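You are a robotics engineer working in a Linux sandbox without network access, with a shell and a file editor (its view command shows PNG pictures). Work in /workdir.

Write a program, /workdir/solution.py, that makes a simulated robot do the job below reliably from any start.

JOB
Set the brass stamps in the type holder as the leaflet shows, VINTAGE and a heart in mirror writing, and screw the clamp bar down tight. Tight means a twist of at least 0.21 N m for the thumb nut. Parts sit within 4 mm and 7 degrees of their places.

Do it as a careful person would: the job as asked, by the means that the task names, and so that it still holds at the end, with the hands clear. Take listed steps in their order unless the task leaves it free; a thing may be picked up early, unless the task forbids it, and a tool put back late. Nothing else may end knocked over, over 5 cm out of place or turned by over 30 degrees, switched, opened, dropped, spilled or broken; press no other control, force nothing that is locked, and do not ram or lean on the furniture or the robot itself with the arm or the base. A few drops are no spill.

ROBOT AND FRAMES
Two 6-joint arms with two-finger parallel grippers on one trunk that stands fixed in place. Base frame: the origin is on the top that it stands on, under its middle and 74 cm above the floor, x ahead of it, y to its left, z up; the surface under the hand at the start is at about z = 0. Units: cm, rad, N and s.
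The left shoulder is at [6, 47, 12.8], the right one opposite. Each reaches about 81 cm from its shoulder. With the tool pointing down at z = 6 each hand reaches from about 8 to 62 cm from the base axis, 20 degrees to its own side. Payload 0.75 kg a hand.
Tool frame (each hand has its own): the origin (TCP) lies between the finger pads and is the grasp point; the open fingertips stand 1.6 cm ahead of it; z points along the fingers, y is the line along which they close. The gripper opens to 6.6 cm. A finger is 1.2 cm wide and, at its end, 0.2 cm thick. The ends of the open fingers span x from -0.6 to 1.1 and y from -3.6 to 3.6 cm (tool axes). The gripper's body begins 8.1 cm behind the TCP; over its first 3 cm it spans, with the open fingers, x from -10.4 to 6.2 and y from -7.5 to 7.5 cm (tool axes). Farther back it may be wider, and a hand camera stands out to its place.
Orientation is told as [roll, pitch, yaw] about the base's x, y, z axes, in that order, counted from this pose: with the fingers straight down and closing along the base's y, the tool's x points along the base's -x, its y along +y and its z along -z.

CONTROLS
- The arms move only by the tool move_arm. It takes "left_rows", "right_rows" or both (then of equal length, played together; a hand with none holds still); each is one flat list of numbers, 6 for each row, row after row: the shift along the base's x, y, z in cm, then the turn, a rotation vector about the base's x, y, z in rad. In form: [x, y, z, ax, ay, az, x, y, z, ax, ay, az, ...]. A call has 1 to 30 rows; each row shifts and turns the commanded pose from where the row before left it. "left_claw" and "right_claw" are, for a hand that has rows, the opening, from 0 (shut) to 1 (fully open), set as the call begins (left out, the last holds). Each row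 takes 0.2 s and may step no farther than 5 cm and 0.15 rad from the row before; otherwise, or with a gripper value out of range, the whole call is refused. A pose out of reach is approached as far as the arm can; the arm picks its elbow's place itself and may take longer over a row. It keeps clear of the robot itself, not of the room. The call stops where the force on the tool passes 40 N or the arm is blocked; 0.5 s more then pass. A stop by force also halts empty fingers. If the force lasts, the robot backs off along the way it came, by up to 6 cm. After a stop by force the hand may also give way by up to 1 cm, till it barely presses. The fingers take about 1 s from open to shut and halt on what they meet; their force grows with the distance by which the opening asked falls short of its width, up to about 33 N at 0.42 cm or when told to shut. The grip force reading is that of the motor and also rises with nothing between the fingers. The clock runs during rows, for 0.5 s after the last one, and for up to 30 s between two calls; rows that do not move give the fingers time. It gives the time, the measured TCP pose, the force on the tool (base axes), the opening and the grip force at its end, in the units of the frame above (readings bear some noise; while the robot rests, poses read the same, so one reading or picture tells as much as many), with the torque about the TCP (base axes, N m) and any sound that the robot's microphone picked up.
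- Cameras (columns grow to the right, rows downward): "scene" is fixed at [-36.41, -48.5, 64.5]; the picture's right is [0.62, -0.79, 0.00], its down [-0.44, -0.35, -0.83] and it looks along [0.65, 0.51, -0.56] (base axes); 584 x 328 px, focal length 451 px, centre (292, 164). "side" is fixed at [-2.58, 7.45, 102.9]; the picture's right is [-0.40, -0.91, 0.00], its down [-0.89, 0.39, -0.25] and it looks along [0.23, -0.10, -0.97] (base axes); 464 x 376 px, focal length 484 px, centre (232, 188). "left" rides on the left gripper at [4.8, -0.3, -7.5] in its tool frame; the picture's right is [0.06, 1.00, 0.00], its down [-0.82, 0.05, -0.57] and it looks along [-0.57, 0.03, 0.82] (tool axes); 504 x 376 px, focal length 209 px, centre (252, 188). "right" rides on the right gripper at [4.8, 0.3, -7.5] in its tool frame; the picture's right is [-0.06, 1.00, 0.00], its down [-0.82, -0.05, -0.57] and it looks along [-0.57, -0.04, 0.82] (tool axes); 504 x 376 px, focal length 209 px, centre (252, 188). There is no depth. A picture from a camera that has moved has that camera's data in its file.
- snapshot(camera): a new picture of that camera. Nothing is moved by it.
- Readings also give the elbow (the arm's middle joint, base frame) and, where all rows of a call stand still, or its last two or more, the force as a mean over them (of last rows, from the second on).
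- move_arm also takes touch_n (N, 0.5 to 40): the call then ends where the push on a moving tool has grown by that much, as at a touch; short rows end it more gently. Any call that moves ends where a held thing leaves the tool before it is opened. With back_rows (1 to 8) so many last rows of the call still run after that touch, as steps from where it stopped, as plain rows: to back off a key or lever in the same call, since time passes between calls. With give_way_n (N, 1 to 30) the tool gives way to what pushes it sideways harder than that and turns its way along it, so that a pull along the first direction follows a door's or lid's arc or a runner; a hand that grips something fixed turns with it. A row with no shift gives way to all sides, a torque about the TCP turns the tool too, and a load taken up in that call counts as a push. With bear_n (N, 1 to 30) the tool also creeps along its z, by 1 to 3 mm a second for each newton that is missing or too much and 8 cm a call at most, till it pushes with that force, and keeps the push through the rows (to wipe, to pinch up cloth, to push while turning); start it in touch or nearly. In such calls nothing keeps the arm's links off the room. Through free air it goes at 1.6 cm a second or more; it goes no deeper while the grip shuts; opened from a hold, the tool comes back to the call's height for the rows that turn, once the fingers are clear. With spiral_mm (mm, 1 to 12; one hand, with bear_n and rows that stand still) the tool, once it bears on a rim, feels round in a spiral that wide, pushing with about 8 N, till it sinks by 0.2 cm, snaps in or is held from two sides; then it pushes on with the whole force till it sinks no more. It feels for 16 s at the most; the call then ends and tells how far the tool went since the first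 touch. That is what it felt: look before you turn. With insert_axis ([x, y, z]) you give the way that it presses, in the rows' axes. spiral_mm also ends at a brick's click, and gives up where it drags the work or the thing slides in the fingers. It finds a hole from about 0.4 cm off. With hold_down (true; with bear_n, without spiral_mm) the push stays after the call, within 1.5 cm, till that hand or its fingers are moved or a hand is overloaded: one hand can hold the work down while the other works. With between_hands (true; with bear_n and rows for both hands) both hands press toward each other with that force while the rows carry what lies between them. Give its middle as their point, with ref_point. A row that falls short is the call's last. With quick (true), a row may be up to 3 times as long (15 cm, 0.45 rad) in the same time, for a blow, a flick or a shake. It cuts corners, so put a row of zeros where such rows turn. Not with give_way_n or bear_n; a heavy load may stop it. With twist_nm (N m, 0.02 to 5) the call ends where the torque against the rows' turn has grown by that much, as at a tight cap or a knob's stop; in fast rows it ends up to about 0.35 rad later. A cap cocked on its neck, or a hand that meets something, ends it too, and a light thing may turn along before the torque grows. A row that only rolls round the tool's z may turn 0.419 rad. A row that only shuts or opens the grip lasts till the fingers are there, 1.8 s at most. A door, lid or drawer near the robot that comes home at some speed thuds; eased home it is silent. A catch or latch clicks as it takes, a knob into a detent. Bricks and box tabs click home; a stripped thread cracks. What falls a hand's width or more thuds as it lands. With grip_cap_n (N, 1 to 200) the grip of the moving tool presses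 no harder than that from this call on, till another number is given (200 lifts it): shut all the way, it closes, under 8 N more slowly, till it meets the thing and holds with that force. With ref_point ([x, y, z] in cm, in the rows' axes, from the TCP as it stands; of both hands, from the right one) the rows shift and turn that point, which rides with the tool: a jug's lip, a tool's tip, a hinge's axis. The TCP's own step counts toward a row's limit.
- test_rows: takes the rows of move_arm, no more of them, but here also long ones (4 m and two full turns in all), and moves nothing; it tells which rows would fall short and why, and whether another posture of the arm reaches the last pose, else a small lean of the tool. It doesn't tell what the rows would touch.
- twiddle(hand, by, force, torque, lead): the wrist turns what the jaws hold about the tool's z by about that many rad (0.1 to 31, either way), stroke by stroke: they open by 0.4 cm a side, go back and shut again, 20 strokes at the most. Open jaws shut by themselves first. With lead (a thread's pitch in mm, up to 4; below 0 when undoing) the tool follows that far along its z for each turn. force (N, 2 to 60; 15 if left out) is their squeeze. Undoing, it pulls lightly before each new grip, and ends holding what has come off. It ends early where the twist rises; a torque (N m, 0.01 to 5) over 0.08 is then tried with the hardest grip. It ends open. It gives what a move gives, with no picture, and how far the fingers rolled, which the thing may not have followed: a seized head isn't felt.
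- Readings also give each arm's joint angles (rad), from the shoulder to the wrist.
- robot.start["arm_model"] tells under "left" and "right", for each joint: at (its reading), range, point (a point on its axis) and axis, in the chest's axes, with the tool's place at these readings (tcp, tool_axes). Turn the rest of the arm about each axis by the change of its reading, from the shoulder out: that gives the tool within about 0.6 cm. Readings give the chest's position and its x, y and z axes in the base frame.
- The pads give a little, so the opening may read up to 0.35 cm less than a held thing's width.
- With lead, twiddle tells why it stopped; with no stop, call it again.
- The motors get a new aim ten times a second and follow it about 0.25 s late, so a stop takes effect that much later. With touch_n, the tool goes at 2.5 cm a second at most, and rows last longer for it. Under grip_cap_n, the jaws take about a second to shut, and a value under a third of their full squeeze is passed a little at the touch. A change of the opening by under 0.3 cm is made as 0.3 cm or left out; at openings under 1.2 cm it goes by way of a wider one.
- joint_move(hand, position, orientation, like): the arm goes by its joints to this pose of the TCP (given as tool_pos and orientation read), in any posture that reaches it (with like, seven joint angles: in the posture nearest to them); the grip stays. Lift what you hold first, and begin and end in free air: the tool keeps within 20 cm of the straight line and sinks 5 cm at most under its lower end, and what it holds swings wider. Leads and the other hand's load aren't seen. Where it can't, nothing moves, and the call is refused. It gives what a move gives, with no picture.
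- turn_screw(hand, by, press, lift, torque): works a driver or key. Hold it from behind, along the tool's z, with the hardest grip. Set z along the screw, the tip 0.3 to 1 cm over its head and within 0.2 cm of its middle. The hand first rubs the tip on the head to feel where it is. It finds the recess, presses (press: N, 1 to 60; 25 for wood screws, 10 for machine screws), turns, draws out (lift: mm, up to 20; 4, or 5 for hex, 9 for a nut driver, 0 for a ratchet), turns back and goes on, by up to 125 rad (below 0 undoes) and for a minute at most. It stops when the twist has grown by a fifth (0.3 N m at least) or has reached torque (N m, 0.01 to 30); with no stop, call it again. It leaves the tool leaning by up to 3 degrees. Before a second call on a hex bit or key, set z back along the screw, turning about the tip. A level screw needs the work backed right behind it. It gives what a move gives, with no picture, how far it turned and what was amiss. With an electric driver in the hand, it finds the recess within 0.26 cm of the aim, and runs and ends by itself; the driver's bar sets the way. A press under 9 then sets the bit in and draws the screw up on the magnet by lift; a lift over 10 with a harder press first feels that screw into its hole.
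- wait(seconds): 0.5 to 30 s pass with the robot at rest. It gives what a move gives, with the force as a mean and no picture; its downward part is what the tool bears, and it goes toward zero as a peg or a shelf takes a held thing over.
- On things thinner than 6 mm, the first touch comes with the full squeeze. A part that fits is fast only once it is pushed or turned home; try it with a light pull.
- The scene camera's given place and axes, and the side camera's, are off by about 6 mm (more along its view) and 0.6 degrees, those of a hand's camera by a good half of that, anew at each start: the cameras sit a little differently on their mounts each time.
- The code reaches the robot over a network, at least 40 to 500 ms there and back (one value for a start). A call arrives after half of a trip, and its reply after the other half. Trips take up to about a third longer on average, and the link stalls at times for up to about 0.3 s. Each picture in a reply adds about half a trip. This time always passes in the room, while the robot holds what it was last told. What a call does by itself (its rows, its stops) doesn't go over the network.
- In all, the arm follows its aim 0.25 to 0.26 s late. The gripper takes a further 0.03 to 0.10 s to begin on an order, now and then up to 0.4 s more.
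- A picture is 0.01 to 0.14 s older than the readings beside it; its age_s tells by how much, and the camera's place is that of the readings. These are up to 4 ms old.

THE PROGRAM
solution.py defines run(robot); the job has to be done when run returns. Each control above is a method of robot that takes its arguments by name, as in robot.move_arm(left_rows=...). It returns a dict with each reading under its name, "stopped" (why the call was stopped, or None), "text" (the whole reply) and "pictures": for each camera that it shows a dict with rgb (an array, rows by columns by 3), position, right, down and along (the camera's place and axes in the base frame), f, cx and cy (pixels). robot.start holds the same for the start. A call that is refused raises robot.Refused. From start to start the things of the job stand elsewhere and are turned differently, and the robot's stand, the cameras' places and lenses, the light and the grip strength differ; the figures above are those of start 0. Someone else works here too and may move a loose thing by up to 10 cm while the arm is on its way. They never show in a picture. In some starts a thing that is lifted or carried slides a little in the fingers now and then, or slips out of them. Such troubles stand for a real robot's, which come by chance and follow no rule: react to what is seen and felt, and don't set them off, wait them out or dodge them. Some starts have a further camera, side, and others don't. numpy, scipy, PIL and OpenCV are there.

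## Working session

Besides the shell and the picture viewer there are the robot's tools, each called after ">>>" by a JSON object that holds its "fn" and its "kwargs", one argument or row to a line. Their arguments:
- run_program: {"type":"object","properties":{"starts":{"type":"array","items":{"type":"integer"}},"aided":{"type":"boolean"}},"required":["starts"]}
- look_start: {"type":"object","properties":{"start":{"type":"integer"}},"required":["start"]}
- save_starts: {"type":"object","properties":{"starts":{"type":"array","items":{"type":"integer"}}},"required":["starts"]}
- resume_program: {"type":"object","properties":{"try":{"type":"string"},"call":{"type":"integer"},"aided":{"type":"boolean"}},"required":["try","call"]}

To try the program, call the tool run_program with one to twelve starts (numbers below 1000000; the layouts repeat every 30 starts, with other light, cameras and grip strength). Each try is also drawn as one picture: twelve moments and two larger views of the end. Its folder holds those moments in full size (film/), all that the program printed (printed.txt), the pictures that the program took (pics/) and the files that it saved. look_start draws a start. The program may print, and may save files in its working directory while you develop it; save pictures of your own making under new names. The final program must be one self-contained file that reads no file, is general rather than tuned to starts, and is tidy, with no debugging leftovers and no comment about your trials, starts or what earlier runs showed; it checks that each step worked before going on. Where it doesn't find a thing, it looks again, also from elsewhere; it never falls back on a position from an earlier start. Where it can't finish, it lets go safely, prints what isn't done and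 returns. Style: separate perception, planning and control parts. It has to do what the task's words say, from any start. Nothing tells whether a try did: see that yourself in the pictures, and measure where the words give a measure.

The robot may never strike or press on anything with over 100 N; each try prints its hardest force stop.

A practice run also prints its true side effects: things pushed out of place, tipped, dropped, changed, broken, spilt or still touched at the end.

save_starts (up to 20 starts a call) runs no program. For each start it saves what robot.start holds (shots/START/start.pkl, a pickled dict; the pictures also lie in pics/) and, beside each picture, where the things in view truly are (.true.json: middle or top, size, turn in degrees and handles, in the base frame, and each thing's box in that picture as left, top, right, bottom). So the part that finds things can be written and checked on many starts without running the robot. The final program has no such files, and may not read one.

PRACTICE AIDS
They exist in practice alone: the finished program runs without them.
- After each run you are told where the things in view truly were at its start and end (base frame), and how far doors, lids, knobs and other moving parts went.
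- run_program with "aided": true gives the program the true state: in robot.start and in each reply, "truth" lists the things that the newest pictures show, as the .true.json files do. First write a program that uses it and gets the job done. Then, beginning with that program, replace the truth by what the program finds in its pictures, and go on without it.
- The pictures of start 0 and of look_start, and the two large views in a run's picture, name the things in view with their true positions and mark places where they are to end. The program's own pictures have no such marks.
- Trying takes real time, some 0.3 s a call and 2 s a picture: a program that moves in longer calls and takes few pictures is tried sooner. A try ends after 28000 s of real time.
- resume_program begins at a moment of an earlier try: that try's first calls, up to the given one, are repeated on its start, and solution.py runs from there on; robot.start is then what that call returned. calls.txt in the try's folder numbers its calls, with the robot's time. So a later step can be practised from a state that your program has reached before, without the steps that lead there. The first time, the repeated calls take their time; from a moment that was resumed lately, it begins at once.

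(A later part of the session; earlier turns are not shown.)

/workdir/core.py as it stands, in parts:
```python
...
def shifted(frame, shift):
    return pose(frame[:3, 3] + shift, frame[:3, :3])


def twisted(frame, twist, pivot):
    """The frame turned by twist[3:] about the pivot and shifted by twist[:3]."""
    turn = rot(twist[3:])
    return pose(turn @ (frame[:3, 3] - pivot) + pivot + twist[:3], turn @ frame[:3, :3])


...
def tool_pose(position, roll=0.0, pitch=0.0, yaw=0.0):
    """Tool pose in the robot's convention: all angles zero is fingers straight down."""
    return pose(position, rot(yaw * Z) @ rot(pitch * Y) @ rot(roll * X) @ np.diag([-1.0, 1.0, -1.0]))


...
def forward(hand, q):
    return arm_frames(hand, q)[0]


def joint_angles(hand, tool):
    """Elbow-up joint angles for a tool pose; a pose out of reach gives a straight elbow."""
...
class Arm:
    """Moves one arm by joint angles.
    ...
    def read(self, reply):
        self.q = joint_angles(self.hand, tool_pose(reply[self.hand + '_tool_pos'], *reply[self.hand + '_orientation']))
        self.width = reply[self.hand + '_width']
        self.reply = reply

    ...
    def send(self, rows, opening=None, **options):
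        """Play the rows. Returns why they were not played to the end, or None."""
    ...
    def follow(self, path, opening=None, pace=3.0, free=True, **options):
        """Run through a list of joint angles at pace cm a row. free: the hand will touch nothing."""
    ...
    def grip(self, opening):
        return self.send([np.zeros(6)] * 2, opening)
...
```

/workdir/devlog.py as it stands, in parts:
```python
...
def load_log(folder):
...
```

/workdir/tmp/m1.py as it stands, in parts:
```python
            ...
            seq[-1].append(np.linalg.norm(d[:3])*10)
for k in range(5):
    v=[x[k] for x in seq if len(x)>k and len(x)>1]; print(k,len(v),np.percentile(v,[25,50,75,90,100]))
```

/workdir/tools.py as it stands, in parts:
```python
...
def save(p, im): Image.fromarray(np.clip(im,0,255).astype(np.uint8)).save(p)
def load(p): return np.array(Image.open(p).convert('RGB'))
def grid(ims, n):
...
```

View /workdir/runs/008_start19/film.png

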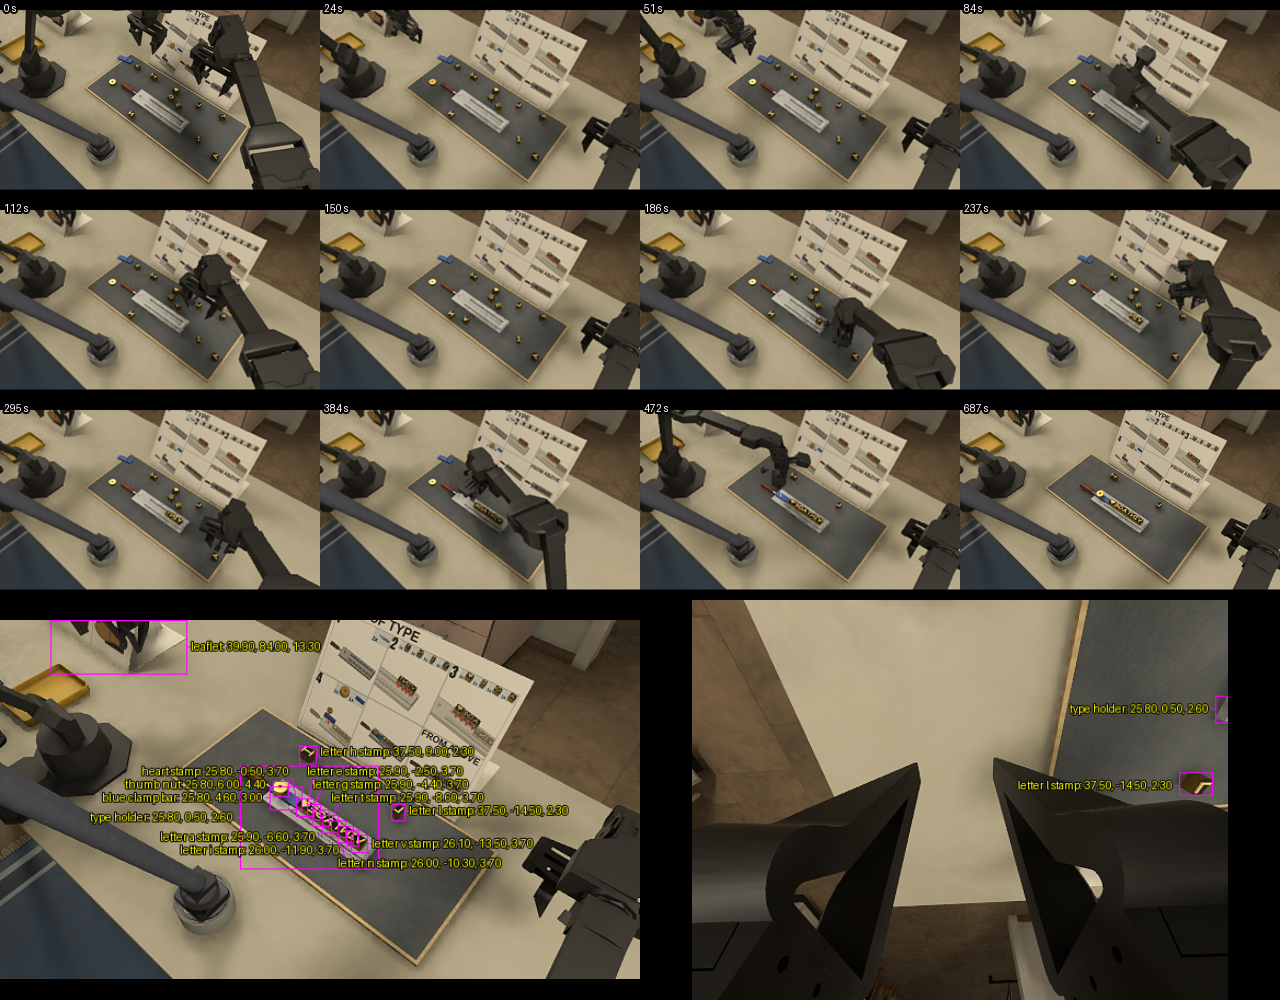

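```bash
cd /workdir && tail -22 runs/008_start19/calls.txt | cut -c1-220; cat > tmp/t1.py <<'E'
import sys; sys.path.insert(0,'/workdir')
from devlog import *; from tools import *
S,L,_=load_log(sys.argv[1]); ims=[]
for name,kw,e,note in L:
    if name=='twiddle': print(kw,{k:v for k,v in e.items() if not k.startswith(('right','chest','truth'))  and k!='text'})
    if name=='snapshot' and note[0] in sys.argv[2].split(','): ims.append(up(e['pictures'][note[1]]['rgb'][40:300,110:400],1.5))
save('tmp/a.png',grid(ims,4))
E
python tmp/t1.py runs/008_start19 "held I,slid I,held G,over G,held bar,low bar,down bar,closed nut,held nut,low nut,down nut,twiddled,end,set bar"
```

```text
322 472.3 s snapshot
323 474.0 s move_arm
324 475.4 s move_arm
325 477.0 s move_arm
326 478.3 s move_arm
327 479.7 s move_arm
328 481.1 s move_arm
329 482.5 s move_arm
330 482.7 s snapshot
331 484.3 s move_arm
332 484.5 s snapshot
333 569.6 s twiddle
334 569.8 s snapshot
335 633.8 s twiddle
336 634.0 s snapshot
337 672.7 s twiddle
338 673.0 s snapshot
339 675.6 s move_arm
340 676.5 s move_arm
341 676.8 s snapshot
342 683.9 s move_arm
343 686.5 s move_arm
{'hand': 'left', 'by': 25, 'force': 20, 'torque': 0.28, 'lead': 1.25} {'stopped': None, 'clock': 569.6, 'left_tool_pos': [26.24, 6.36, 5.23], 'left_orientation': [-0.016, -0.017, 2.627], 'left_wrist_force': [0.6, -1.0, -1.0], 'left_mean force': [0.17, 0.11, 0.05], 'left_torque': [0.08, -0.01, 0.04], 'left_width': 6.59, 'left_grasp_force': 0.1, 'left_joint angles': [1.11, 0.449, 0.0, 1.536, -0.003, 1.18, -2.546], 'left_elbow': [14.2, 30.51, 37.21], 'fingers rolled': 9.39, 'strokes': 8, 'pictures': {}}
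{'hand': 'left', 'by': 25, 'force': 20, 'torque': 0.28, 'lead': 1.25} {'stopped': None, 'clock': 633.8, 'left_tool_pos': [26.06, 5.88, 4.22], 'left_orientation': [-0.014, -0.024, 2.091], 'left_wrist_force': [0.2, 1.5, 0.9], 'left_mean force': [0.49, 1.47, 1.85], 'left_torque': [0.08, 0.03, -0.1], 'left_width': 6.61, 'left_grasp_force': 0.0, 'left_joint angles': [1.122, 0.475, 0.0, 1.527, -0.014, 1.164, -3.065], 'left_elbow': [14.2, 29.89, 36.72], 'fingers rolled': 3.421, 'strokes': 4, 'pictures': {}}
{'hand': 'left', 'by': 25, 'force': 20, 'torque': 0.28, 'lead': 1.25} {'stopped': 'the grip shut on nothing', 'clock': 672.7, 'left_tool_pos': [25.85, 5.85, 4.25], 'left_orientation': [-0.019, -0.052, 2.086], 'left_wrist_force': [-0.6, 2.2, 2.1], 'left_mean force': [-0.6, 1.26, 1.59], 'left_torque': [0.03, 0.19, -0.22], 'left_width': 3.08, 'left_grasp_force': 17.8, 'left_joint angles': [1.127, 0.49, 0.0, 1.503, -0.017, 1.203, -3.065], 'left_elbow': [14.31, 29.48, 36.5], 'fingers rolled': 0.0, 'strokes': 0, 'pictures': {}}
```

View /workdir/tmp/a.png

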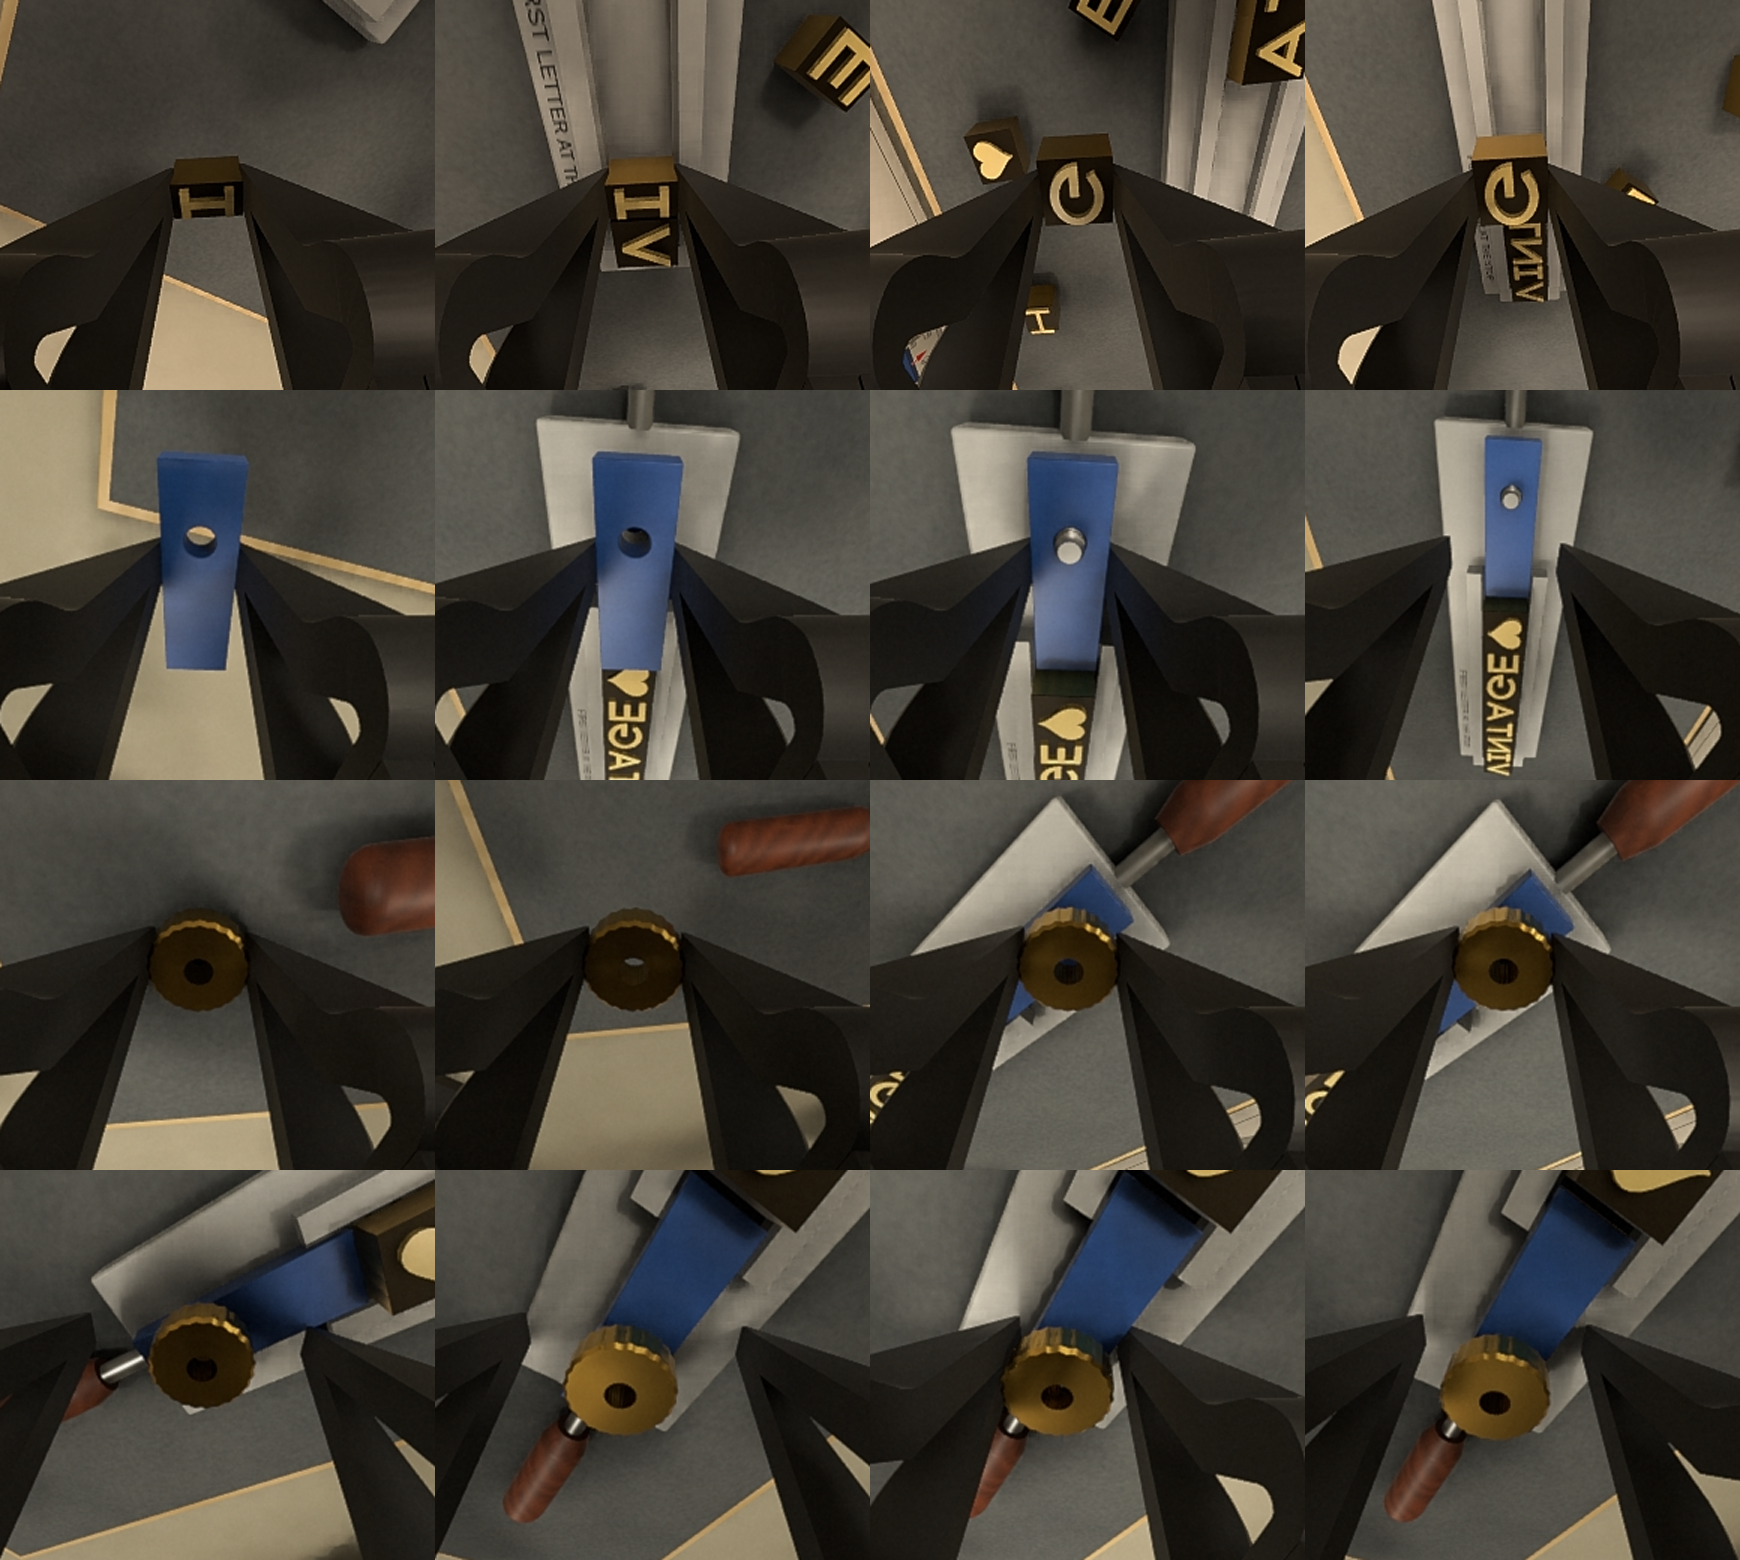

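```bash
cd /workdir && cat > tmp/cmd.py <<'E'
import sys; sys.path.insert(0,'/workdir')
from core import *; import pickle
S,L,_=pickle.load(open(sys.argv[1]+'/log.pkl','rb')); h=sys.argv[3]
C=tool_pose(forward(h,joint_angles(h,tool_pose(S[h+'_tool_pos'],*S[h+'_orientation'])))[:3,3]+.85*Z)
for name,kw,e,note in L[:int(sys.argv[2])]:
    for r in np.array(kw.get(h+'_rows',[])).reshape(-1,6): C=twisted(C,r,C[:3,3])
print(name); print('CMD=np.array(',C.tolist(),')',file=open('tmp/cmd.txt','w'))
E
python tmp/cmd.py runs/008_start19 331 left
cat > src/x_nut.py <<'E'
np.set_printoptions(precision=2,suppress=True,linewidth=200)
def run(robot):
    h='left'; a=Arm(robot,h); a.command=CMD; home=forward(h,a.q)
    def say(tag,r=None):
        t={t['name']:t for t in robot.snapshot(camera=h)['truth']}; e=a.reply
        cq=joint_angles(h,a.command)
        print(tag,str(r)[:60],'q6 %.3f lag %.3f'%(a.q[5],cq[5]-a.q[5]),(forward(h,a.q)[:3,3]-home[:3,3])*10,'F',e[h+'_wrist_force'],'Tz',e[h+'_torque'][2],'w',a.width,'nut',t['thumb nut']['centre'],t['thumb nut']['yaw'],'holder',t['type holder']['centre'][:2],t['type holder']['yaw'],e.get('sound',''))
    def roll(q6,drop,step,**kw):
        q=joint_angles(h,shifted(home,-drop*Z)); q[5]=q6; n=math.ceil(abs(q6-a.q[5])/step); q0=a.q.copy()
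        return a.follow([q0+(q-q0)*k/n for k in range(1,n+1)],free=False,**kw)
    say('start'); drop=0
    for k in range(8):
        d=(2.8-a.q[5])/6.28*.125; drop+=d
        r=roll(2.8,drop,.13,twist_nm=0.15); say('stroke',r)
        if r: print(a.reply['text'][-300:]); break
        a.grip(3.9); roll(-2.8,drop,.13); a.grip(0); say('regrip')
    a.grip(3.9); say('open'); roll(0,drop,.13); a.grip(0); say('regrip')
    for k in range(25):
        r=a.send([np.r_[0,0,0,a.command[:3,2]*.03],np.zeros(6),np.zeros(6)]); say('step',r)
E
cat core.py tmp/cmd.txt src/x_nut.py > solution.py
```

```text
move_arm
```

>>> {"fn": "resume_program", "kwargs": {
  "try": "008_start19",
  "call": 331,
  "aided": true
}}

```text
start 19: the program ran to its end; ended at 668 s after 97 calls; force stops 0; side effects: type nut is still touched; picture: runs/009_start19/film.png
truly, at the start (base frame, cm): type holder middle [26.0, 0.5, 2.6], turned -90.0 degrees; letter v stamp middle [37.3, 18.4, 2.3], turned -177.0 degrees; letter i stamp middle [25.0, -22.9, 2.3], turned -54.0 degrees; letter n stamp middle [17.3, 2.9, 2.3], turned -94.0 degrees; letter t stamp middle [38.8, -24.4, 2.3], turned -131.0 degrees; letter a stamp middle [23.2, -30.9, 2.3], turned 13.0 degrees; letter g stamp middle [33.4, -3.8, 2.3], turned 88.0 degrees; letter e stamp middle [32.0, -8.5, 2.3], turned 54.0 degrees; heart stamp middle [37.5, -3.0, 2.3], turned -86.0 degrees; blue clamp bar middle [37.7, 26.6, 1.6], turned 101.0 degrees; thumb nut middle [24.3, 20.8, 1.7], turned 124.0 degrees; letter h stamp middle [37.5, 9.0, 2.3], turned -90.0 degrees; type board middle [29.0, -3.0, 0.6], turned -90.0 degrees; leaflet middle [53.5, -3.0, 13.3], turned -90.0 degrees; letter l stamp middle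 [37.5, -14.5, 2.3], turned -94.0 degrees
truly, at the end (base frame, cm): type holder middle [26.0, 0.6, 2.6], turned -90.0 degrees; letter v stamp middle [26.0, -13.3, 3.7], turned -90.0 degrees; letter i stamp middle [26.0, -11.7, 3.7], turned -90.0 degrees; letter n stamp middle [26.0, -10.2, 3.7], turned -90.0 degrees; letter t stamp middle [25.9, -8.4, 3.7], turned -90.0 degrees; letter a stamp middle [26.0, -6.5, 3.7], turned -90.0 degrees; letter g stamp middle [25.9, -4.3, 3.7], turned -90.0 degrees; letter e stamp middle [26.0, -2.3, 3.7], turned -90.0 degrees; heart stamp middle [25.9, -0.3, 3.7], turned -90.0 degrees; blue clamp bar middle [26.0, 4.6, 3.0], turned -90.0 degrees; thumb nut middle [26.0, 6.1, 4.2], turned -170.0 degrees; type board middle [29.0, -3.0, 0.6], turned -90.0 degrees; letter h stamp middle [37.5, 9.0, 2.3], turned -90.0 degrees; letter l stamp middle [37.5, -14.5, 2.3], turned -94.0 degrees; leaflet middle [53.5, -3.0, 13.3], turned -90.0 degrees
2  2.  -4.2] F [-1.1, 1.8, 0.4] Tz 0.06 w 2.9 nut [25.9, 6.1, 4.2] -139.0 holder [26.0, 0.6] -90.0 
step None q6 0.234 lag 0.012 [-1.2  2.  -4.2] F [-1.1, 1.8, 0.5] Tz 0.09 w 2.9 nut [25.9, 6.1, 4.2] -141.0 holder [26.0, 0.6] -90.0 
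step None q6 0.252 lag 0.024 [-1.2  2.  -4.2] F [-2.6, 2.3, -0.5] Tz 0.1 w 2.9 nut [25.9, 6.1, 4.2] -142.0 holder [26.0, 0.6] -90.0 
step None q6 0.282 lag 0.024 [-1.1  2.  -4.2] F [-1.5, 1.7, -0.5] Tz 0.12 w 2.9 nut [25.9, 6.1, 4.2] -144.0 holder [26.0, 0.6] -90.0 
step None q6 0.310 lag 0.026 [-1.1  2.  -4.2] F [-1.7, 2.3, -0.8] Tz 0.06 w 2.9 nut [25.9, 6.1, 4.2] -145.0 holder [26.0, 0.6] -90.0 
step None q6 0.350 lag 0.016 [-1.1  2.  -4.2] F [-1.2, 1.9, 0.5] Tz 0.07 w 2.9 nut [25.9, 6.1, 4.2] -148.0 holder [26.0, 0.6] -90.0 
step None q6 0.369 lag 0.027 [-1.1  2.  -4.2] F [-1.8, 2.0, -0.4] Tz 0.1 w 2.9 nut [25.9, 6.1, 4.2] -149.0 holder [26.0, 0.6] -90.0 
step None q6 0.411 lag 0.015 [-1.1  2.  -4.3] F [-0.3, 2.0, -0.5] Tz 0.09 w 2.9 nut [25.9, 6.1, 4.2] -151.0 holder [26.0, 0.6] -90.0 
step None q6 0.437 lag 0.019 [-1.   2.  -4.3] F [-3.2, 1.3, 0.4] Tz 0.09 w 2.9 nut [25.9, 6.1, 4.2] -153.0 holder [26.0, 0.6] -90.0 
step None q6 0.462 lag 0.024 [-1.   2.  -4.3] F [-1.4, 2.3, -0.3] Tz 0.08 w 2.9 nut [25.9, 6.1, 4.2] -154.0 holder [26.0, 0.6] -90.0 
step None q6 0.492 lag 0.024 [-1.   2.  -4.3] F [-1.4, 1.5, -0.3] Tz 0.09 w 2.9 nut [25.9, 6.1, 4.2] -156.0 holder [26.0, 0.6] -90.0 
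step None q6 0.524 lag 0.022 [-1.   2.  -4.3] F [-0.4, 1.8, 0.0] Tz 0.1 w 2.9 nut [25.9, 6.1, 4.2] -158.0 holder [26.0, 0.6] -90.0 
step None q6 0.556 lag 0.020 [-0.9  2.  -4.3] F [-1.4, 2.7, 0.5] Tz 0.11 w 2.9 nut [25.9, 6.1, 4.2] -159.0 holder [26.0, 0.6] -90.0 
step None q6 0.582 lag 0.024 [-0.9  2.  -4.3] F [-1.4, 2.3, 0.2] Tz 0.09 w 2.9 nut [26.0, 6.1, 4.2] -161.0 holder [26.0, 0.6] -90.0 
step None q6 0.622 lag 0.014 [-0.9  2.  -4.3] F [-1.9, 2.3, -0.6] Tz 0.09 w 2.9 nut [26.0, 6.1, 4.2] -163.0 holder [26.0, 0.6] -90.0 
step None q6 0.648 lag 0.018 [-0.9  2.  -4.3] F [-2.2, 2.1, 1.0] Tz 0.09 w 2.9 nut [26.0, 6.1, 4.2] -165.0 holder [26.0, 0.6] -90.0 
step None q6 0.672 lag 0.024 [-0.9  2.  -4.3] F [-1.7, 2.9, 1.1] Tz 0.08 w 2.9 nut [26.0, 6.1, 4.2] -166.0 holder [26.0, 0.6] -90.0 
step None q6 0.700 lag 0.026 [-0.8  2.  -4.3] F [-1.9, 3.0, -0.5] Tz 0.1 w 2.9 nut [26.0, 6.1, 4.2] -168.0 holder [26.0, 0.6] -90.0 
step None q6 0.741 lag 0.015 [-0.8  2.  -4.3] F [-1.3, 1.5, -0.5] Tz 0.09 w 2.9 nut [26.0, 6.1, 4.2] -170.0 holder [26.0, 0.6] -90.0
```

```bash
cd /workdir && head -42 runs/009_start19/printed.txt | cut -c1-200
```

```text
start None q6 -0.351 lag -0.002 [0. 0. 0.] F [0.7, 1.8, 7.3] Tz -0.06 w 2.83 nut [26.0, 6.0, 4.7] -90.0 holder [26.0, 0.5] -90.0 
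stroke None q6 2.798 lag 0.008 [-0.7  0.8 -0.3] F [-0.7, 0.3, -1.3] Tz 0.1 w 2.83 nut [26.0, 6.0, 4.6] 90.0 holder [26.0, 0.5] -90.0 
regrip None q6 -2.797 lag -0.009 [-0.3  1.5  2. ] F [-0.2, 0.7, 0.4] Tz -0.01 w 2.9 nut [26.0, 6.0, 4.6] 90.0 holder [26.0, 0.5] -90.0 
stroke None q6 2.802 lag 0.004 [-1.   1.2  1.2] F [-1.7, 4.0, 0.6] Tz 0.08 w 2.88 nut [26.0, 6.0, 4.5] 128.0 holder [26.0, 0.5] -90.0 
regrip None q6 -2.794 lag -0.012 [-0.7  1.5 -1.4] F [-0.8, 2.3, 0.5] Tz -0.07 w 2.9 nut [26.0, 6.0, 4.5] 128.0 holder [26.0, 0.5] -90.0 
stroke None q6 2.801 lag 0.006 [-1.1  1.7 -2.4] F [-1.1, 1.2, -0.4] Tz 0.11 w 2.9 nut [26.0, 6.1, 4.4] 169.0 holder [26.0, 0.6] -90.0 
regrip None q6 -2.792 lag -0.014 [-1.   2.7 -2.4] F [-0.5, 0.9, 0.3] Tz -0.08 w 2.83 nut [26.0, 6.1, 4.4] 169.0 holder [26.0, 0.6] -90.0 
stroke None q6 2.801 lag 0.005 [-2.1  2.3 -3. ] F [0.3, 2.8, -0.5] Tz 0.13 w 2.83 nut [26.0, 6.1, 4.3] -151.0 holder [26.0, 0.6] -90.0 
regrip None q6 -2.796 lag -0.010 [-1.2  3.  -4.6] F [0.7, -1.0, 0.9] Tz -0.04 w 2.88 nut [26.0, 6.1, 4.3] -151.0 holder [26.0, 0.6] -90.0 
stroke None q6 2.797 lag 0.009 [-2.3  2.5 -5. ] F [-1.2, 1.1, -0.3] Tz 0.13 w 2.86 nut [25.9, 6.1, 4.2] -115.0 holder [25.9, 0.6] -90.0 
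regrip None q6 -2.802 lag -0.004 [-1.4  3.3 -5.4] F [-0.4, -0.3, -0.6] Tz -0.04 w 2.9 nut [25.9, 6.1, 4.2] -112.0 holder [25.9, 0.6] -90.0 
stroke stopped in row 4 (left hand): the torque grew by the amount  q6 -2.535 lag 0.006 [-1.   3.5 -5.5] F [0.5, 0.0, 2.3] Tz -0.11 w 2.9 nut [25.9, 6.1, 4.2] -127.0 holder [25.9, 0.6] -90.0 
ow: [-4.51, -47.69, 41.49]
left joints allow a turn about the tool's z of: [5.585, -0.524]
chest position: [0.01, 0.01, 12.79]
chest axes: [[1.0, 0.0, 0.0], [0.0, 1.0, 0.0], [0.0, 0.0, 1.0]]
stopped in row 4 (left hand): the torque grew by the amount asked; the commanded pose is now the measured one
open None q6 -2.539 lag 0.010 [-0.8  2.8 -5.5] F [0.7, -1.1, 1.3] Tz -0.06 w 3.91 nut [25.9, 6.1, 4.2] -127.0 holder [25.9, 0.6] -90.0 
regrip None q6 -0.010 lag 0.016 [-1.3  2.  -4.2] F [-2.0, 3.1, 0.5] Tz 0.01 w 2.9 nut [25.9, 6.1, 4.2] -127.0 holder [25.9, 0.6] -90.0 
step None q6 0.026 lag 0.010 [-1.3  2.  -4.2] F [-1.7, 1.4, 0.2] Tz 0.11 w 2.9 nut [25.9, 6.1, 4.2] -129.0 holder [26.0, 0.6] -90.0 
step None q6 0.052 lag 0.014 [-1.3  2.  -4.2] F [-2.4, 2.4, -0.1] Tz 0.07 w 2.9 nut [25.9, 6.1, 4.2] -131.0 holder [26.0, 0.6] -90.0 
step None q6 0.082 lag 0.014 [-1.3  2.  -4.2] F [-2.0, 3.6, 1.3] Tz 0.07 w 2.9 nut [25.9, 6.1, 4.2] -132.0 holder [26.0, 0.6] -90.0 
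step None q6 0.112 lag 0.014 [-1.2  2.  -4.2] F [-2.0, 4.1, 1.8] Tz 0.05 w 2.9 nut [25.9, 6.1, 4.2] -134.0 holder [26.0, 0.6] -90.0 
step None q6 0.138 lag 0.018 [-1.2  2.  -4.2] F [-1.9, 1.7, -0.8] Tz 0.09 w 2.9 nut [25.9, 6.1, 4.2] -136.0 holder [26.0, 0.6] -90.0 
step None q6 0.173 lag 0.013 [-1.2  2.  -4.2] F [-0.9, 3.0, 0.0] Tz 0.12 w 2.9 nut [25.9, 6.1, 4.2] -138.0 holder [26.0, 0.6] -90.0 
step None q6 0.197 lag 0.019 [-1.2  2.  -4.2] F [-1.1, 1.8, 0.4] Tz 0.06 w 2.9 nut [25.9, 6.1, 4.2] -139.0 holder [26.0, 0.6] -90.0 
step None q6 0.234 lag 0.012 [-1.2  2.  -4.2] F [-1.1, 1.8, 0.5] Tz 0.09 w 2.9 nut [25.9, 6.1, 4.2] -141.0 holder [26.0, 0.6] -90.0 
step None q6 0.252 lag 0.024 [-1.2  2.  -4.2] F [-2.6, 2.3, -0.5] Tz 0.1 w 2.9 nut [25.9, 6.1, 4.2] -142.0 holder [26.0, 0.6] -90.0 
step None q6 0.282 lag 0.024 [-1.1  2.  -4.2] F [-1.5, 1.7, -0.5] Tz 0.12 w 2.9 nut [25.9, 6.1, 4.2] -144.0 holder [26.0, 0.6] -90.0 
step None q6 0.310 lag 0.026 [-1.1  2.  -4.2] F [-1.7, 2.3, -0.8] Tz 0.06 w 2.9 nut [25.9, 6.1, 4.2] -145.0 holder [26.0, 0.6] -90.0 
step None q6 0.350 lag 0.016 [-1.1  2.  -4.2] F [-1.2, 1.9, 0.5] Tz 0.07 w 2.9 nut [25.9, 6.1, 4.2] -148.0 holder [26.0, 0.6] -90.0 
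step None q6 0.369 lag 0.027 [-1.1  2.  -4.2] F [-1.8, 2.0, -0.4] Tz 0.1 w 2.9 nut [25.9, 6.1, 4.2] -149.0 holder [26.0, 0.6] -90.0 
step None q6 0.411 lag 0.015 [-1.1  2.  -4.3] F [-0.3, 2.0, -0.5] Tz 0.09 w 2.9 nut [25.9, 6.1, 4.2] -151.0 holder [26.0, 0.6] -90.0 
step None q6 0.437 lag 0.019 [-1.   2.  -4.3] F [-3.2, 1.3, 0.4] Tz 0.09 w 2.9 nut [25.9, 6.1, 4.2] -153.0 holder [26.0, 0.6] -90.0 
step None q6 0.462 lag 0.024 [-1.   2.  -4.3] F [-1.4, 2.3, -0.3] Tz 0.08 w 2.9 nut [25.9, 6.1, 4.2] -154.0 holder [26.0, 0.6] -90.0 
step None q6 0.492 lag 0.024 [-1.   2.  -4.3] F [-1.4, 1.5, -0.3] Tz 0.09 w 2.9 nut [25.9, 6.1, 4.2] -156.0 holder [26.0, 0.6] -90.0 
step None q6 0.524 lag 0.022 [-1.   2.  -4.3] F [-0.4, 1.8, 0.0] Tz 0.1 w 2.9 nut [25.9, 6.1, 4.2] -158.0 holder [26.0, 0.6] -90.0 
step None q6 0.556 lag 0.020 [-0.9  2.  -4.3] F [-1.4, 2.7, 0.5] Tz 0.11 w 2.9 nut [25.9, 6.1, 4.2] -159.0 holder [26.0, 0.6] -90.0 
step None q6 0.582 lag 0.024 [-0.9  2.  -4.3] F [-1.4, 2.3, 0.2] Tz 0.09 w 2.9 nut [26.0, 6.1, 4.2] -161.0 holder [26.0, 0.6] -90.0 
step None q6 0.622 lag 0.014 [-0.9  2.  -4.3] F [-1.9, 2.3, -0.6] Tz 0.09 w 2.9 nut [26.0, 6.1, 4.2] -163.0 holder [26.0, 0.6] -90.0 
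step None q6 0.648 lag 0.018 [-0.9  2.  -4.3] F [-2.2, 2.1, 1.0] Tz 0.09 w 2.9 nut [26.0, 6.1, 4.2] -165.0 holder [26.0, 0.6] -90.0 
step None q6 0.672 lag 0.024 [-0.9  2.  -4.3] F [-1.7, 2.9, 1.1] Tz 0.08 w 2.9 nut [26.0, 6.1, 4.2] -166.0 holder [26.0, 0.6] -90.0 
```

```bash
cd /workdir && python - <<'E'
s=open('src/x_nut.py').read()
s=s[:s.index("    say('start')")]+'''    drop=0
    for k in range(5):
        d=(2.8-a.q[5])/6.28*.125; drop+=d
        r=roll(2.8,drop,.13); a.grip(3.9); roll(-2.8,drop,.13); a.grip(0)
    say('regrip'); n=0; step=.1
    for k in range(70):
        r=a.send([np.r_[0,0,0,a.command[:3,2]*step]]+[np.zeros(6)]*4)
        if a.reply[h+'_torque'][2]>.17: step=.03
        if step<.1 or k%6==0: say('step',r)
        n+=step<.1
        if n>24: break
    print(a.reply['text'])
'''
open('src/x_nut.py','w').write(s)
E
cat core.py tmp/cmd.txt src/x_nut.py > solution.py
```

```text
(no output)
```

>>> {"fn": "resume_program", "kwargs": {
  "try": "008_start19",
  "call": 331,
  "aided": true
}}

```text
start 19: the program ran to its end; ended at 723 s after 112 calls; force stops 0; side effects: type nut is still touched; picture: runs/010_start19/film.png
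truly, at the start (base frame, cm): type holder middle [26.0, 0.5, 2.6], turned -90.0 degrees; letter v stamp middle [37.3, 18.4, 2.3], turned -177.0 degrees; letter i stamp middle [25.0, -22.9, 2.3], turned -54.0 degrees; letter n stamp middle [17.3, 2.9, 2.3], turned -94.0 degrees; letter t stamp middle [38.8, -24.4, 2.3], turned -131.0 degrees; letter a stamp middle [23.2, -30.9, 2.3], turned 13.0 degrees; letter g stamp middle [33.4, -3.8, 2.3], turned 88.0 degrees; letter e stamp middle [32.0, -8.5, 2.3], turned 54.0 degrees; heart stamp middle [37.5, -3.0, 2.3], turned -86.0 degrees; blue clamp bar middle [37.7, 26.6, 1.6], turned 101.0 degrees; thumb nut middle [24.3, 20.8, 1.7], turned 124.0 degrees; letter h stamp middle [37.5, 9.0, 2.3], turned -90.0 degrees; type board middle [29.0, -3.0, 0.6], turned -90.0 degrees; leaflet middle [53.5, -3.0, 13.3], turned -90.0 degrees; letter l stamp middle [37.5, -14.5, 2.3], turned -94.0 degrees
truly, at the end (base frame, cm): type holder middle [26.2, 0.7, 2.6], turned -90.0 degrees; letter v stamp middle [26.1, -13.3, 3.7], turned -90.0 degrees; letter i stamp middle [26.1, -11.7, 3.7], turned -91.0 degrees; letter n stamp middle [26.1, -10.1, 3.7], turned -91.0 degrees; letter t stamp middle [26.1, -8.4, 3.7], turned -91.0 degrees; letter a stamp middle [26.1, -6.4, 3.7], turned -91.0 degrees; letter g stamp middle [26.1, -4.2, 3.7], turned -90.0 degrees; letter e stamp middle [26.2, -2.3, 3.7], turned -90.0 degrees; heart stamp middle [26.1, -0.3, 3.7], turned -90.0 degrees; blue clamp bar middle [26.3, 4.6, 3.0], turned -91.0 degrees; thumb nut middle [26.2, 6.2, 4.1], turned 132.0 degrees; type board middle [29.0, -3.0, 0.6], turned -90.0 degrees; letter h stamp middle [37.5, 9.0, 2.3], turned -90.0 degrees; letter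 l stamp middle [37.5, -14.5, 2.3], turned -94.0 degrees; leaflet middle [53.5, -3.0, 13.3], turned -90.0 degrees
 lag 0.004 [ 1.   2.5 -4. ] F [0.3, 1.0, 2.2] Tz 0.05 w 2.84 nut [26.2, 6.1, 4.3] 102.0 holder [26.2, 0.7] -90.0 
step None q6 -2.116 lag 0.009 [ 1.5  2.  -4.1] F [-1.5, 1.1, 3.8] Tz 0.09 w 2.83 nut [26.2, 6.1, 4.2] 69.0 holder [26.2, 0.6] -90.0 
step None q6 -1.516 lag 0.010 [ 1.9  2.1 -4.3] F [0.9, -2.0, 5.8] Tz 0.08 w 2.83 nut [26.2, 6.1, 4.2] 35.0 holder [26.2, 0.6] -90.0 
step None q6 -0.901 lag -0.005 [ 2.   1.8 -4.4] F [-0.7, 1.0, 0.5] Tz 0.07 w 2.83 nut [26.2, 6.1, 4.2] 0.0 holder [26.2, 0.6] -90.0 
step None q6 -0.297 lag -0.009 [ 1.8  1.7 -4.5] F [-1.3, 1.7, 0.3] Tz 0.06 w 2.83 nut [26.2, 6.1, 4.2] -34.0 holder [26.2, 0.6] -90.0 
step None q6 0.296 lag -0.002 [ 1.6  1.7 -4.5] F [-0.4, 1.3, 0.8] Tz 0.08 w 2.83 nut [26.2, 6.1, 4.2] -68.0 holder [26.2, 0.6] -90.0 
step None q6 0.896 lag -0.002 [ 1.3  1.7 -4.7] F [-0.1, 0.5, 0.5] Tz 0.08 w 2.83 nut [26.2, 6.1, 4.2] -102.0 holder [26.2, 0.7] -90.0 
step None q6 1.498 lag -0.004 [ 1.   2.1 -4.8] F [0.0, 1.0, 0.1] Tz 0.09 w 2.83 nut [26.2, 6.2, 4.2] -136.0 holder [26.2, 0.7] -90.0 
step None q6 2.096 lag -0.002 [ 0.9  2.3 -5. ] F [-2.0, 0.8, -0.3] Tz 0.1 w 2.83 nut [26.2, 6.2, 4.2] -170.0 holder [26.2, 0.7] -90.0 
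step None q6 2.689 lag 0.005 [ 1.1  2.5 -5.1] F [-0.6, 0.9, 0.1] Tz 0.1 w 2.83 nut [26.2, 6.2, 4.1] 156.0 holder [26.2, 0.7] -90.0 
step out of reach q6 3.054 lag -0.006 [ 1.2  2.5 -5.1] F [0.2, 1.4, 0.2] Tz 0.05 w 2.83 nut [26.2, 6.2, 4.1] 134.0 holder [26.2, 0.7] -90.0 
step out of reach q6 3.057 lag -0.006 [ 0.9  2.4 -5. ] F [0.8, 1.3, 0.2] Tz 0.06 w 2.84 nut [26.2, 6.2, 4.1] 133.0 holder [26.2, 0.7] -90.0 
clock: 723.4
left_tool_pos: [26.27, 6.46, 5.24]
left_orientation: [-0.059, 0.0, 2.068]
left_wrist_force: [2.9, 1.3, 1.9]
left_torque: [-0.21, 0.53, 0.07]
left_width: 2.84
left_grasp_force: 32.7
left_joint angles: [1.133, 0.433, 0.0, 1.56, -0.065, 1.15, -3.058]
left_elbow: [13.59, 30.7, 37.49]
left hand out of reach, approached as far as the arm can: row 1 (row 1: joint 6 at its end (1 is at the shoulder); short by 0.1 cm and 0.087 rad)
right_tool_pos: [25.49, -46.26, 20.04]
right_orientation: [-0.024, -0.007, 0.014]
right_wrist_force: [0.7, 1.2, -1.8]
right_torque: [0.07, -0.02, -0.05]
right_width: 3.42
right_grasp_force: 0.0
right_joint angles: [0.063, -0.548, 0.0, 2.169, -0.024, 1.515, 0.051]
right_elbow: [-4.6, -47.71, 41.5]
left joints allow a turn about the tool's z of: [0.0, -6.109]
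chest position: [0.01, 0.01, 12.79]
chest axes: [[1.0, 0.0, 0.0], [0.0, 1.0, 0.0], [0.0, 0.0, 1.0]]
```

```bash
cd /workdir && grep -E '^(step|regrip)' runs/010_start19/printed.txt | cut -c1-200 | head -20
```

```text
regrip None q6 -2.806 lag -0.000 [ 0.9  2.9 -4. ] F [-1.9, 3.2, -0.6] Tz -0.03 w 2.84 nut [26.2, 6.1, 4.3] 106.0 holder [26.2, 0.7] -90.0 
step None q6 -2.710 lag 0.004 [ 1.   2.5 -4. ] F [0.3, 1.0, 2.2] Tz 0.05 w 2.84 nut [26.2, 6.1, 4.3] 102.0 holder [26.2, 0.7] -90.0 
step None q6 -2.116 lag 0.009 [ 1.5  2.  -4.1] F [-1.5, 1.1, 3.8] Tz 0.09 w 2.83 nut [26.2, 6.1, 4.2] 69.0 holder [26.2, 0.6] -90.0 
step None q6 -1.516 lag 0.010 [ 1.9  2.1 -4.3] F [0.9, -2.0, 5.8] Tz 0.08 w 2.83 nut [26.2, 6.1, 4.2] 35.0 holder [26.2, 0.6] -90.0 
step None q6 -0.901 lag -0.005 [ 2.   1.8 -4.4] F [-0.7, 1.0, 0.5] Tz 0.07 w 2.83 nut [26.2, 6.1, 4.2] 0.0 holder [26.2, 0.6] -90.0 
step None q6 -0.297 lag -0.009 [ 1.8  1.7 -4.5] F [-1.3, 1.7, 0.3] Tz 0.06 w 2.83 nut [26.2, 6.1, 4.2] -34.0 holder [26.2, 0.6] -90.0 
step None q6 0.296 lag -0.002 [ 1.6  1.7 -4.5] F [-0.4, 1.3, 0.8] Tz 0.08 w 2.83 nut [26.2, 6.1, 4.2] -68.0 holder [26.2, 0.6] -90.0 
step None q6 0.896 lag -0.002 [ 1.3  1.7 -4.7] F [-0.1, 0.5, 0.5] Tz 0.08 w 2.83 nut [26.2, 6.1, 4.2] -102.0 holder [26.2, 0.7] -90.0 
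step None q6 1.498 lag -0.004 [ 1.   2.1 -4.8] F [0.0, 1.0, 0.1] Tz 0.09 w 2.83 nut [26.2, 6.2, 4.2] -136.0 holder [26.2, 0.7] -90.0 
step None q6 2.096 lag -0.002 [ 0.9  2.3 -5. ] F [-2.0, 0.8, -0.3] Tz 0.1 w 2.83 nut [26.2, 6.2, 4.2] -170.0 holder [26.2, 0.7] -90.0 
step None q6 2.689 lag 0.005 [ 1.1  2.5 -5.1] F [-0.6, 0.9, 0.1] Tz 0.1 w 2.83 nut [26.2, 6.2, 4.1] 156.0 holder [26.2, 0.7] -90.0 
step out of reach q6 3.054 lag -0.006 [ 1.2  2.5 -5.1] F [0.2, 1.4, 0.2] Tz 0.05 w 2.83 nut [26.2, 6.2, 4.1] 134.0 holder [26.2, 0.7] -90.0 
step out of reach q6 3.057 lag -0.006 [ 0.9  2.4 -5. ] F [0.8, 1.3, 0.2] Tz 0.06 w 2.84 nut [26.2, 6.2, 4.1] 133.0 holder [26.2, 0.7] -90.0 
```

```bash
cd /workdir && python - <<'E'
s=open('src/x_nut.py').read()
s=s[:s.index("    drop=0")]+'''    drop=0
    for k in range(9):
        d=(2.6-a.q[5])/6.28*.125; drop=min(drop+d,.55)
        roll(a.q[5]+.1,drop-.1,.05); r=roll(2.6,drop+.05,.13 if k<5 else .05,twist_nm=.1); say('stroke',r)
        if r: break
        a.grip(3.9); roll(-2.8,drop,.13); a.grip(0)
    if a.q[5]>1: a.grip(3.9); say('open'); roll(-1,drop,.13); a.grip(0); say('regrip')
    for k in range(30):
        r=a.send([np.r_[0,0,0,a.command[:3,2]*.03]]+[np.zeros(6)]*3); say('step',r)
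    print(a.reply['text'])
'''
open('src/x_nut.py','w').write(s)
E
cat core.py tmp/cmd.txt src/x_nut.py > solution.py
```

```text
(no output)
```

>>> {"fn": "resume_program", "kwargs": {
  "try": "008_start19",
  "call": 331,
  "aided": true
}}

```text
start 19: the program ran to its end; ended at 601 s after 78 calls; force stops 0; side effects: type nut is still touched; picture: runs/011_start19/film.png
truly, at the start (base frame, cm): type holder middle [26.0, 0.5, 2.6], turned -90.0 degrees; letter v stamp middle [37.3, 18.4, 2.3], turned -177.0 degrees; letter i stamp middle [25.0, -22.9, 2.3], turned -54.0 degrees; letter n stamp middle [17.3, 2.9, 2.3], turned -94.0 degrees; letter t stamp middle [38.8, -24.4, 2.3], turned -131.0 degrees; letter a stamp middle [23.2, -30.9, 2.3], turned 13.0 degrees; letter g stamp middle [33.4, -3.8, 2.3], turned 88.0 degrees; letter e stamp middle [32.0, -8.5, 2.3], turned 54.0 degrees; heart stamp middle [37.5, -3.0, 2.3], turned -86.0 degrees; blue clamp bar middle [37.7, 26.6, 1.6], turned 101.0 degrees; thumb nut middle [24.3, 20.8, 1.7], turned 124.0 degrees; letter h stamp middle [37.5, 9.0, 2.3], turned -90.0 degrees; type board middle [29.0, -3.0, 0.6], turned -90.0 degrees; leaflet middle [53.5, -3.0, 13.3], turned -90.0 degrees; letter l stamp middle [37.5, -14.5, 2.3], turned -94.0 degrees
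truly, at the end (base frame, cm): type holder middle [26.0, 0.5, 2.6], turned -90.0 degrees; letter v stamp middle [26.0, -13.4, 3.7], turned -90.0 degrees; letter i stamp middle [26.0, -11.8, 3.7], turned -90.0 degrees; letter n stamp middle [26.0, -10.3, 3.7], turned -90.0 degrees; letter t stamp middle [26.0, -8.5, 3.7], turned -90.0 degrees; letter a stamp middle [26.0, -6.6, 3.7], turned -90.0 degrees; letter g stamp middle [26.0, -4.4, 3.7], turned -90.0 degrees; letter e stamp middle [26.0, -2.4, 3.7], turned -90.0 degrees; heart stamp middle [26.0, -0.4, 3.7], turned -90.0 degrees; blue clamp bar middle [26.1, 4.5, 3.0], turned -90.0 degrees; thumb nut middle [26.1, 6.0, 4.4], turned -60.0 degrees; type board middle [29.0, -3.0, 0.6], turned -90.0 degrees; letter h stamp middle [37.5, 9.0, 2.3], turned -90.0 degrees; letter l stamp middle [37.5, -14.5, 2.3], turned -94.0 degrees; leaflet middle [53.5, -3.0, 13.3], turned -90.0 degrees
-0.9, 0.5] Tz 0.07 w 2.9 nut [26.0, 6.0, 4.5] -39.0 holder [26.0, 0.5] -90.0 
step None q6 0.602 lag 0.021 [-0.8 -0.8 -2.9] F [-0.9, -1.0, 0.7] Tz 0.07 w 2.9 nut [26.0, 6.0, 4.5] -41.0 holder [26.0, 0.5] -90.0 
step None q6 0.629 lag 0.025 [-0.8 -0.8 -2.9] F [-0.1, -0.8, 0.6] Tz 0.11 w 2.9 nut [26.0, 6.0, 4.5] -43.0 holder [26.0, 0.5] -90.0 
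step None q6 0.658 lag 0.026 [-0.8 -0.8 -2.9] F [-1.3, 0.8, 0.2] Tz 0.13 w 2.9 nut [26.0, 6.0, 4.5] -45.0 holder [26.0, 0.5] -90.0 
step None q6 0.685 lag 0.028 [-0.6 -0.8 -3. ] F [-1.2, 1.0, -0.7] Tz 0.12 w 2.9 nut [26.0, 6.0, 4.5] -46.0 holder [26.0, 0.5] -90.0 
step None q6 0.722 lag 0.021 [-0.6 -0.8 -3. ] F [0.8, -0.9, 1.0] Tz 0.07 w 2.9 nut [26.0, 6.0, 4.5] -48.0 holder [26.0, 0.5] -90.0 
step None q6 0.745 lag 0.028 [-0.6 -0.7 -3. ] F [0.3, -0.7, -0.3] Tz 0.12 w 2.9 nut [26.0, 6.0, 4.5] -50.0 holder [26.0, 0.5] -90.0 
step None q6 0.778 lag 0.025 [-0.6 -0.7 -3. ] F [0.2, -1.2, -0.3] Tz 0.12 w 2.9 nut [26.0, 6.0, 4.5] -51.0 holder [26.0, 0.5] -90.0 
step None q6 0.811 lag 0.023 [-0.7 -0.7 -3. ] F [0.3, -0.8, 0.4] Tz 0.08 w 2.9 nut [26.0, 6.0, 4.5] -53.0 holder [26.0, 0.5] -90.0 
step None q6 0.847 lag 0.016 [-0.7 -0.7 -3. ] F [0.8, -0.7, 2.3] Tz 0.08 w 2.9 nut [26.0, 6.0, 4.4] -55.0 holder [26.0, 0.5] -90.0 
step None q6 0.872 lag 0.021 [-0.7 -0.7 -3. ] F [0.0, -1.3, 1.4] Tz 0.06 w 2.9 nut [26.0, 6.0, 4.4] -57.0 holder [26.0, 0.5] -90.0 
step None q6 0.895 lag 0.028 [-0.7 -0.7 -3. ] F [0.3, -2.1, -1.0] Tz 0.1 w 2.9 nut [26.0, 6.0, 4.4] -58.0 holder [26.0, 0.5] -90.0 
step None q6 0.933 lag 0.020 [-0.8 -0.7 -3. ] F [0.5, -0.1, 0.5] Tz 0.07 w 2.9 nut [26.1, 6.0, 4.4] -60.0 holder [26.0, 0.5] -90.0 
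clock: 600.9
left_tool_pos: [26.12, 6.17, 5.43]
left_orientation: [0.007, -0.011, -2.042]
left_wrist_force: [0.5, -0.1, 0.5]
left_mean force: [0.0, -0.39, 0.01]
left_torque: [0.07, 0.29, 0.07]
left_width: 2.9
left_grasp_force: 33.0
left_joint angles: [1.112, 0.428, 0.0, 1.562, 0.003, 1.14, -0.934]
left_elbow: [13.91, 30.99, 37.6]
right_tool_pos: [25.49, -46.26, 19.97]
right_orientation: [-0.024, -0.005, 0.014]
right_wrist_force: [0.3, -1.0, 0.4]
right_mean force: [-0.27, -0.67, 0.28]
right_torque: [0.03, 0.04, 0.09]
right_width: 3.42
right_grasp_force: 0.2
right_joint angles: [0.063, -0.548, 0.0, 2.171, -0.026, 1.515, 0.051]
right_elbow: [-4.51, -47.69, 41.49]
left joints allow a turn about the tool's z of: [2.094, -4.014]
chest position: [0.01, 0.01, 12.79]
chest axes: [[1.0, 0.0, 0.0], [0.0, 1.0, 0.0], [0.0, 0.0, 1.0]]
```

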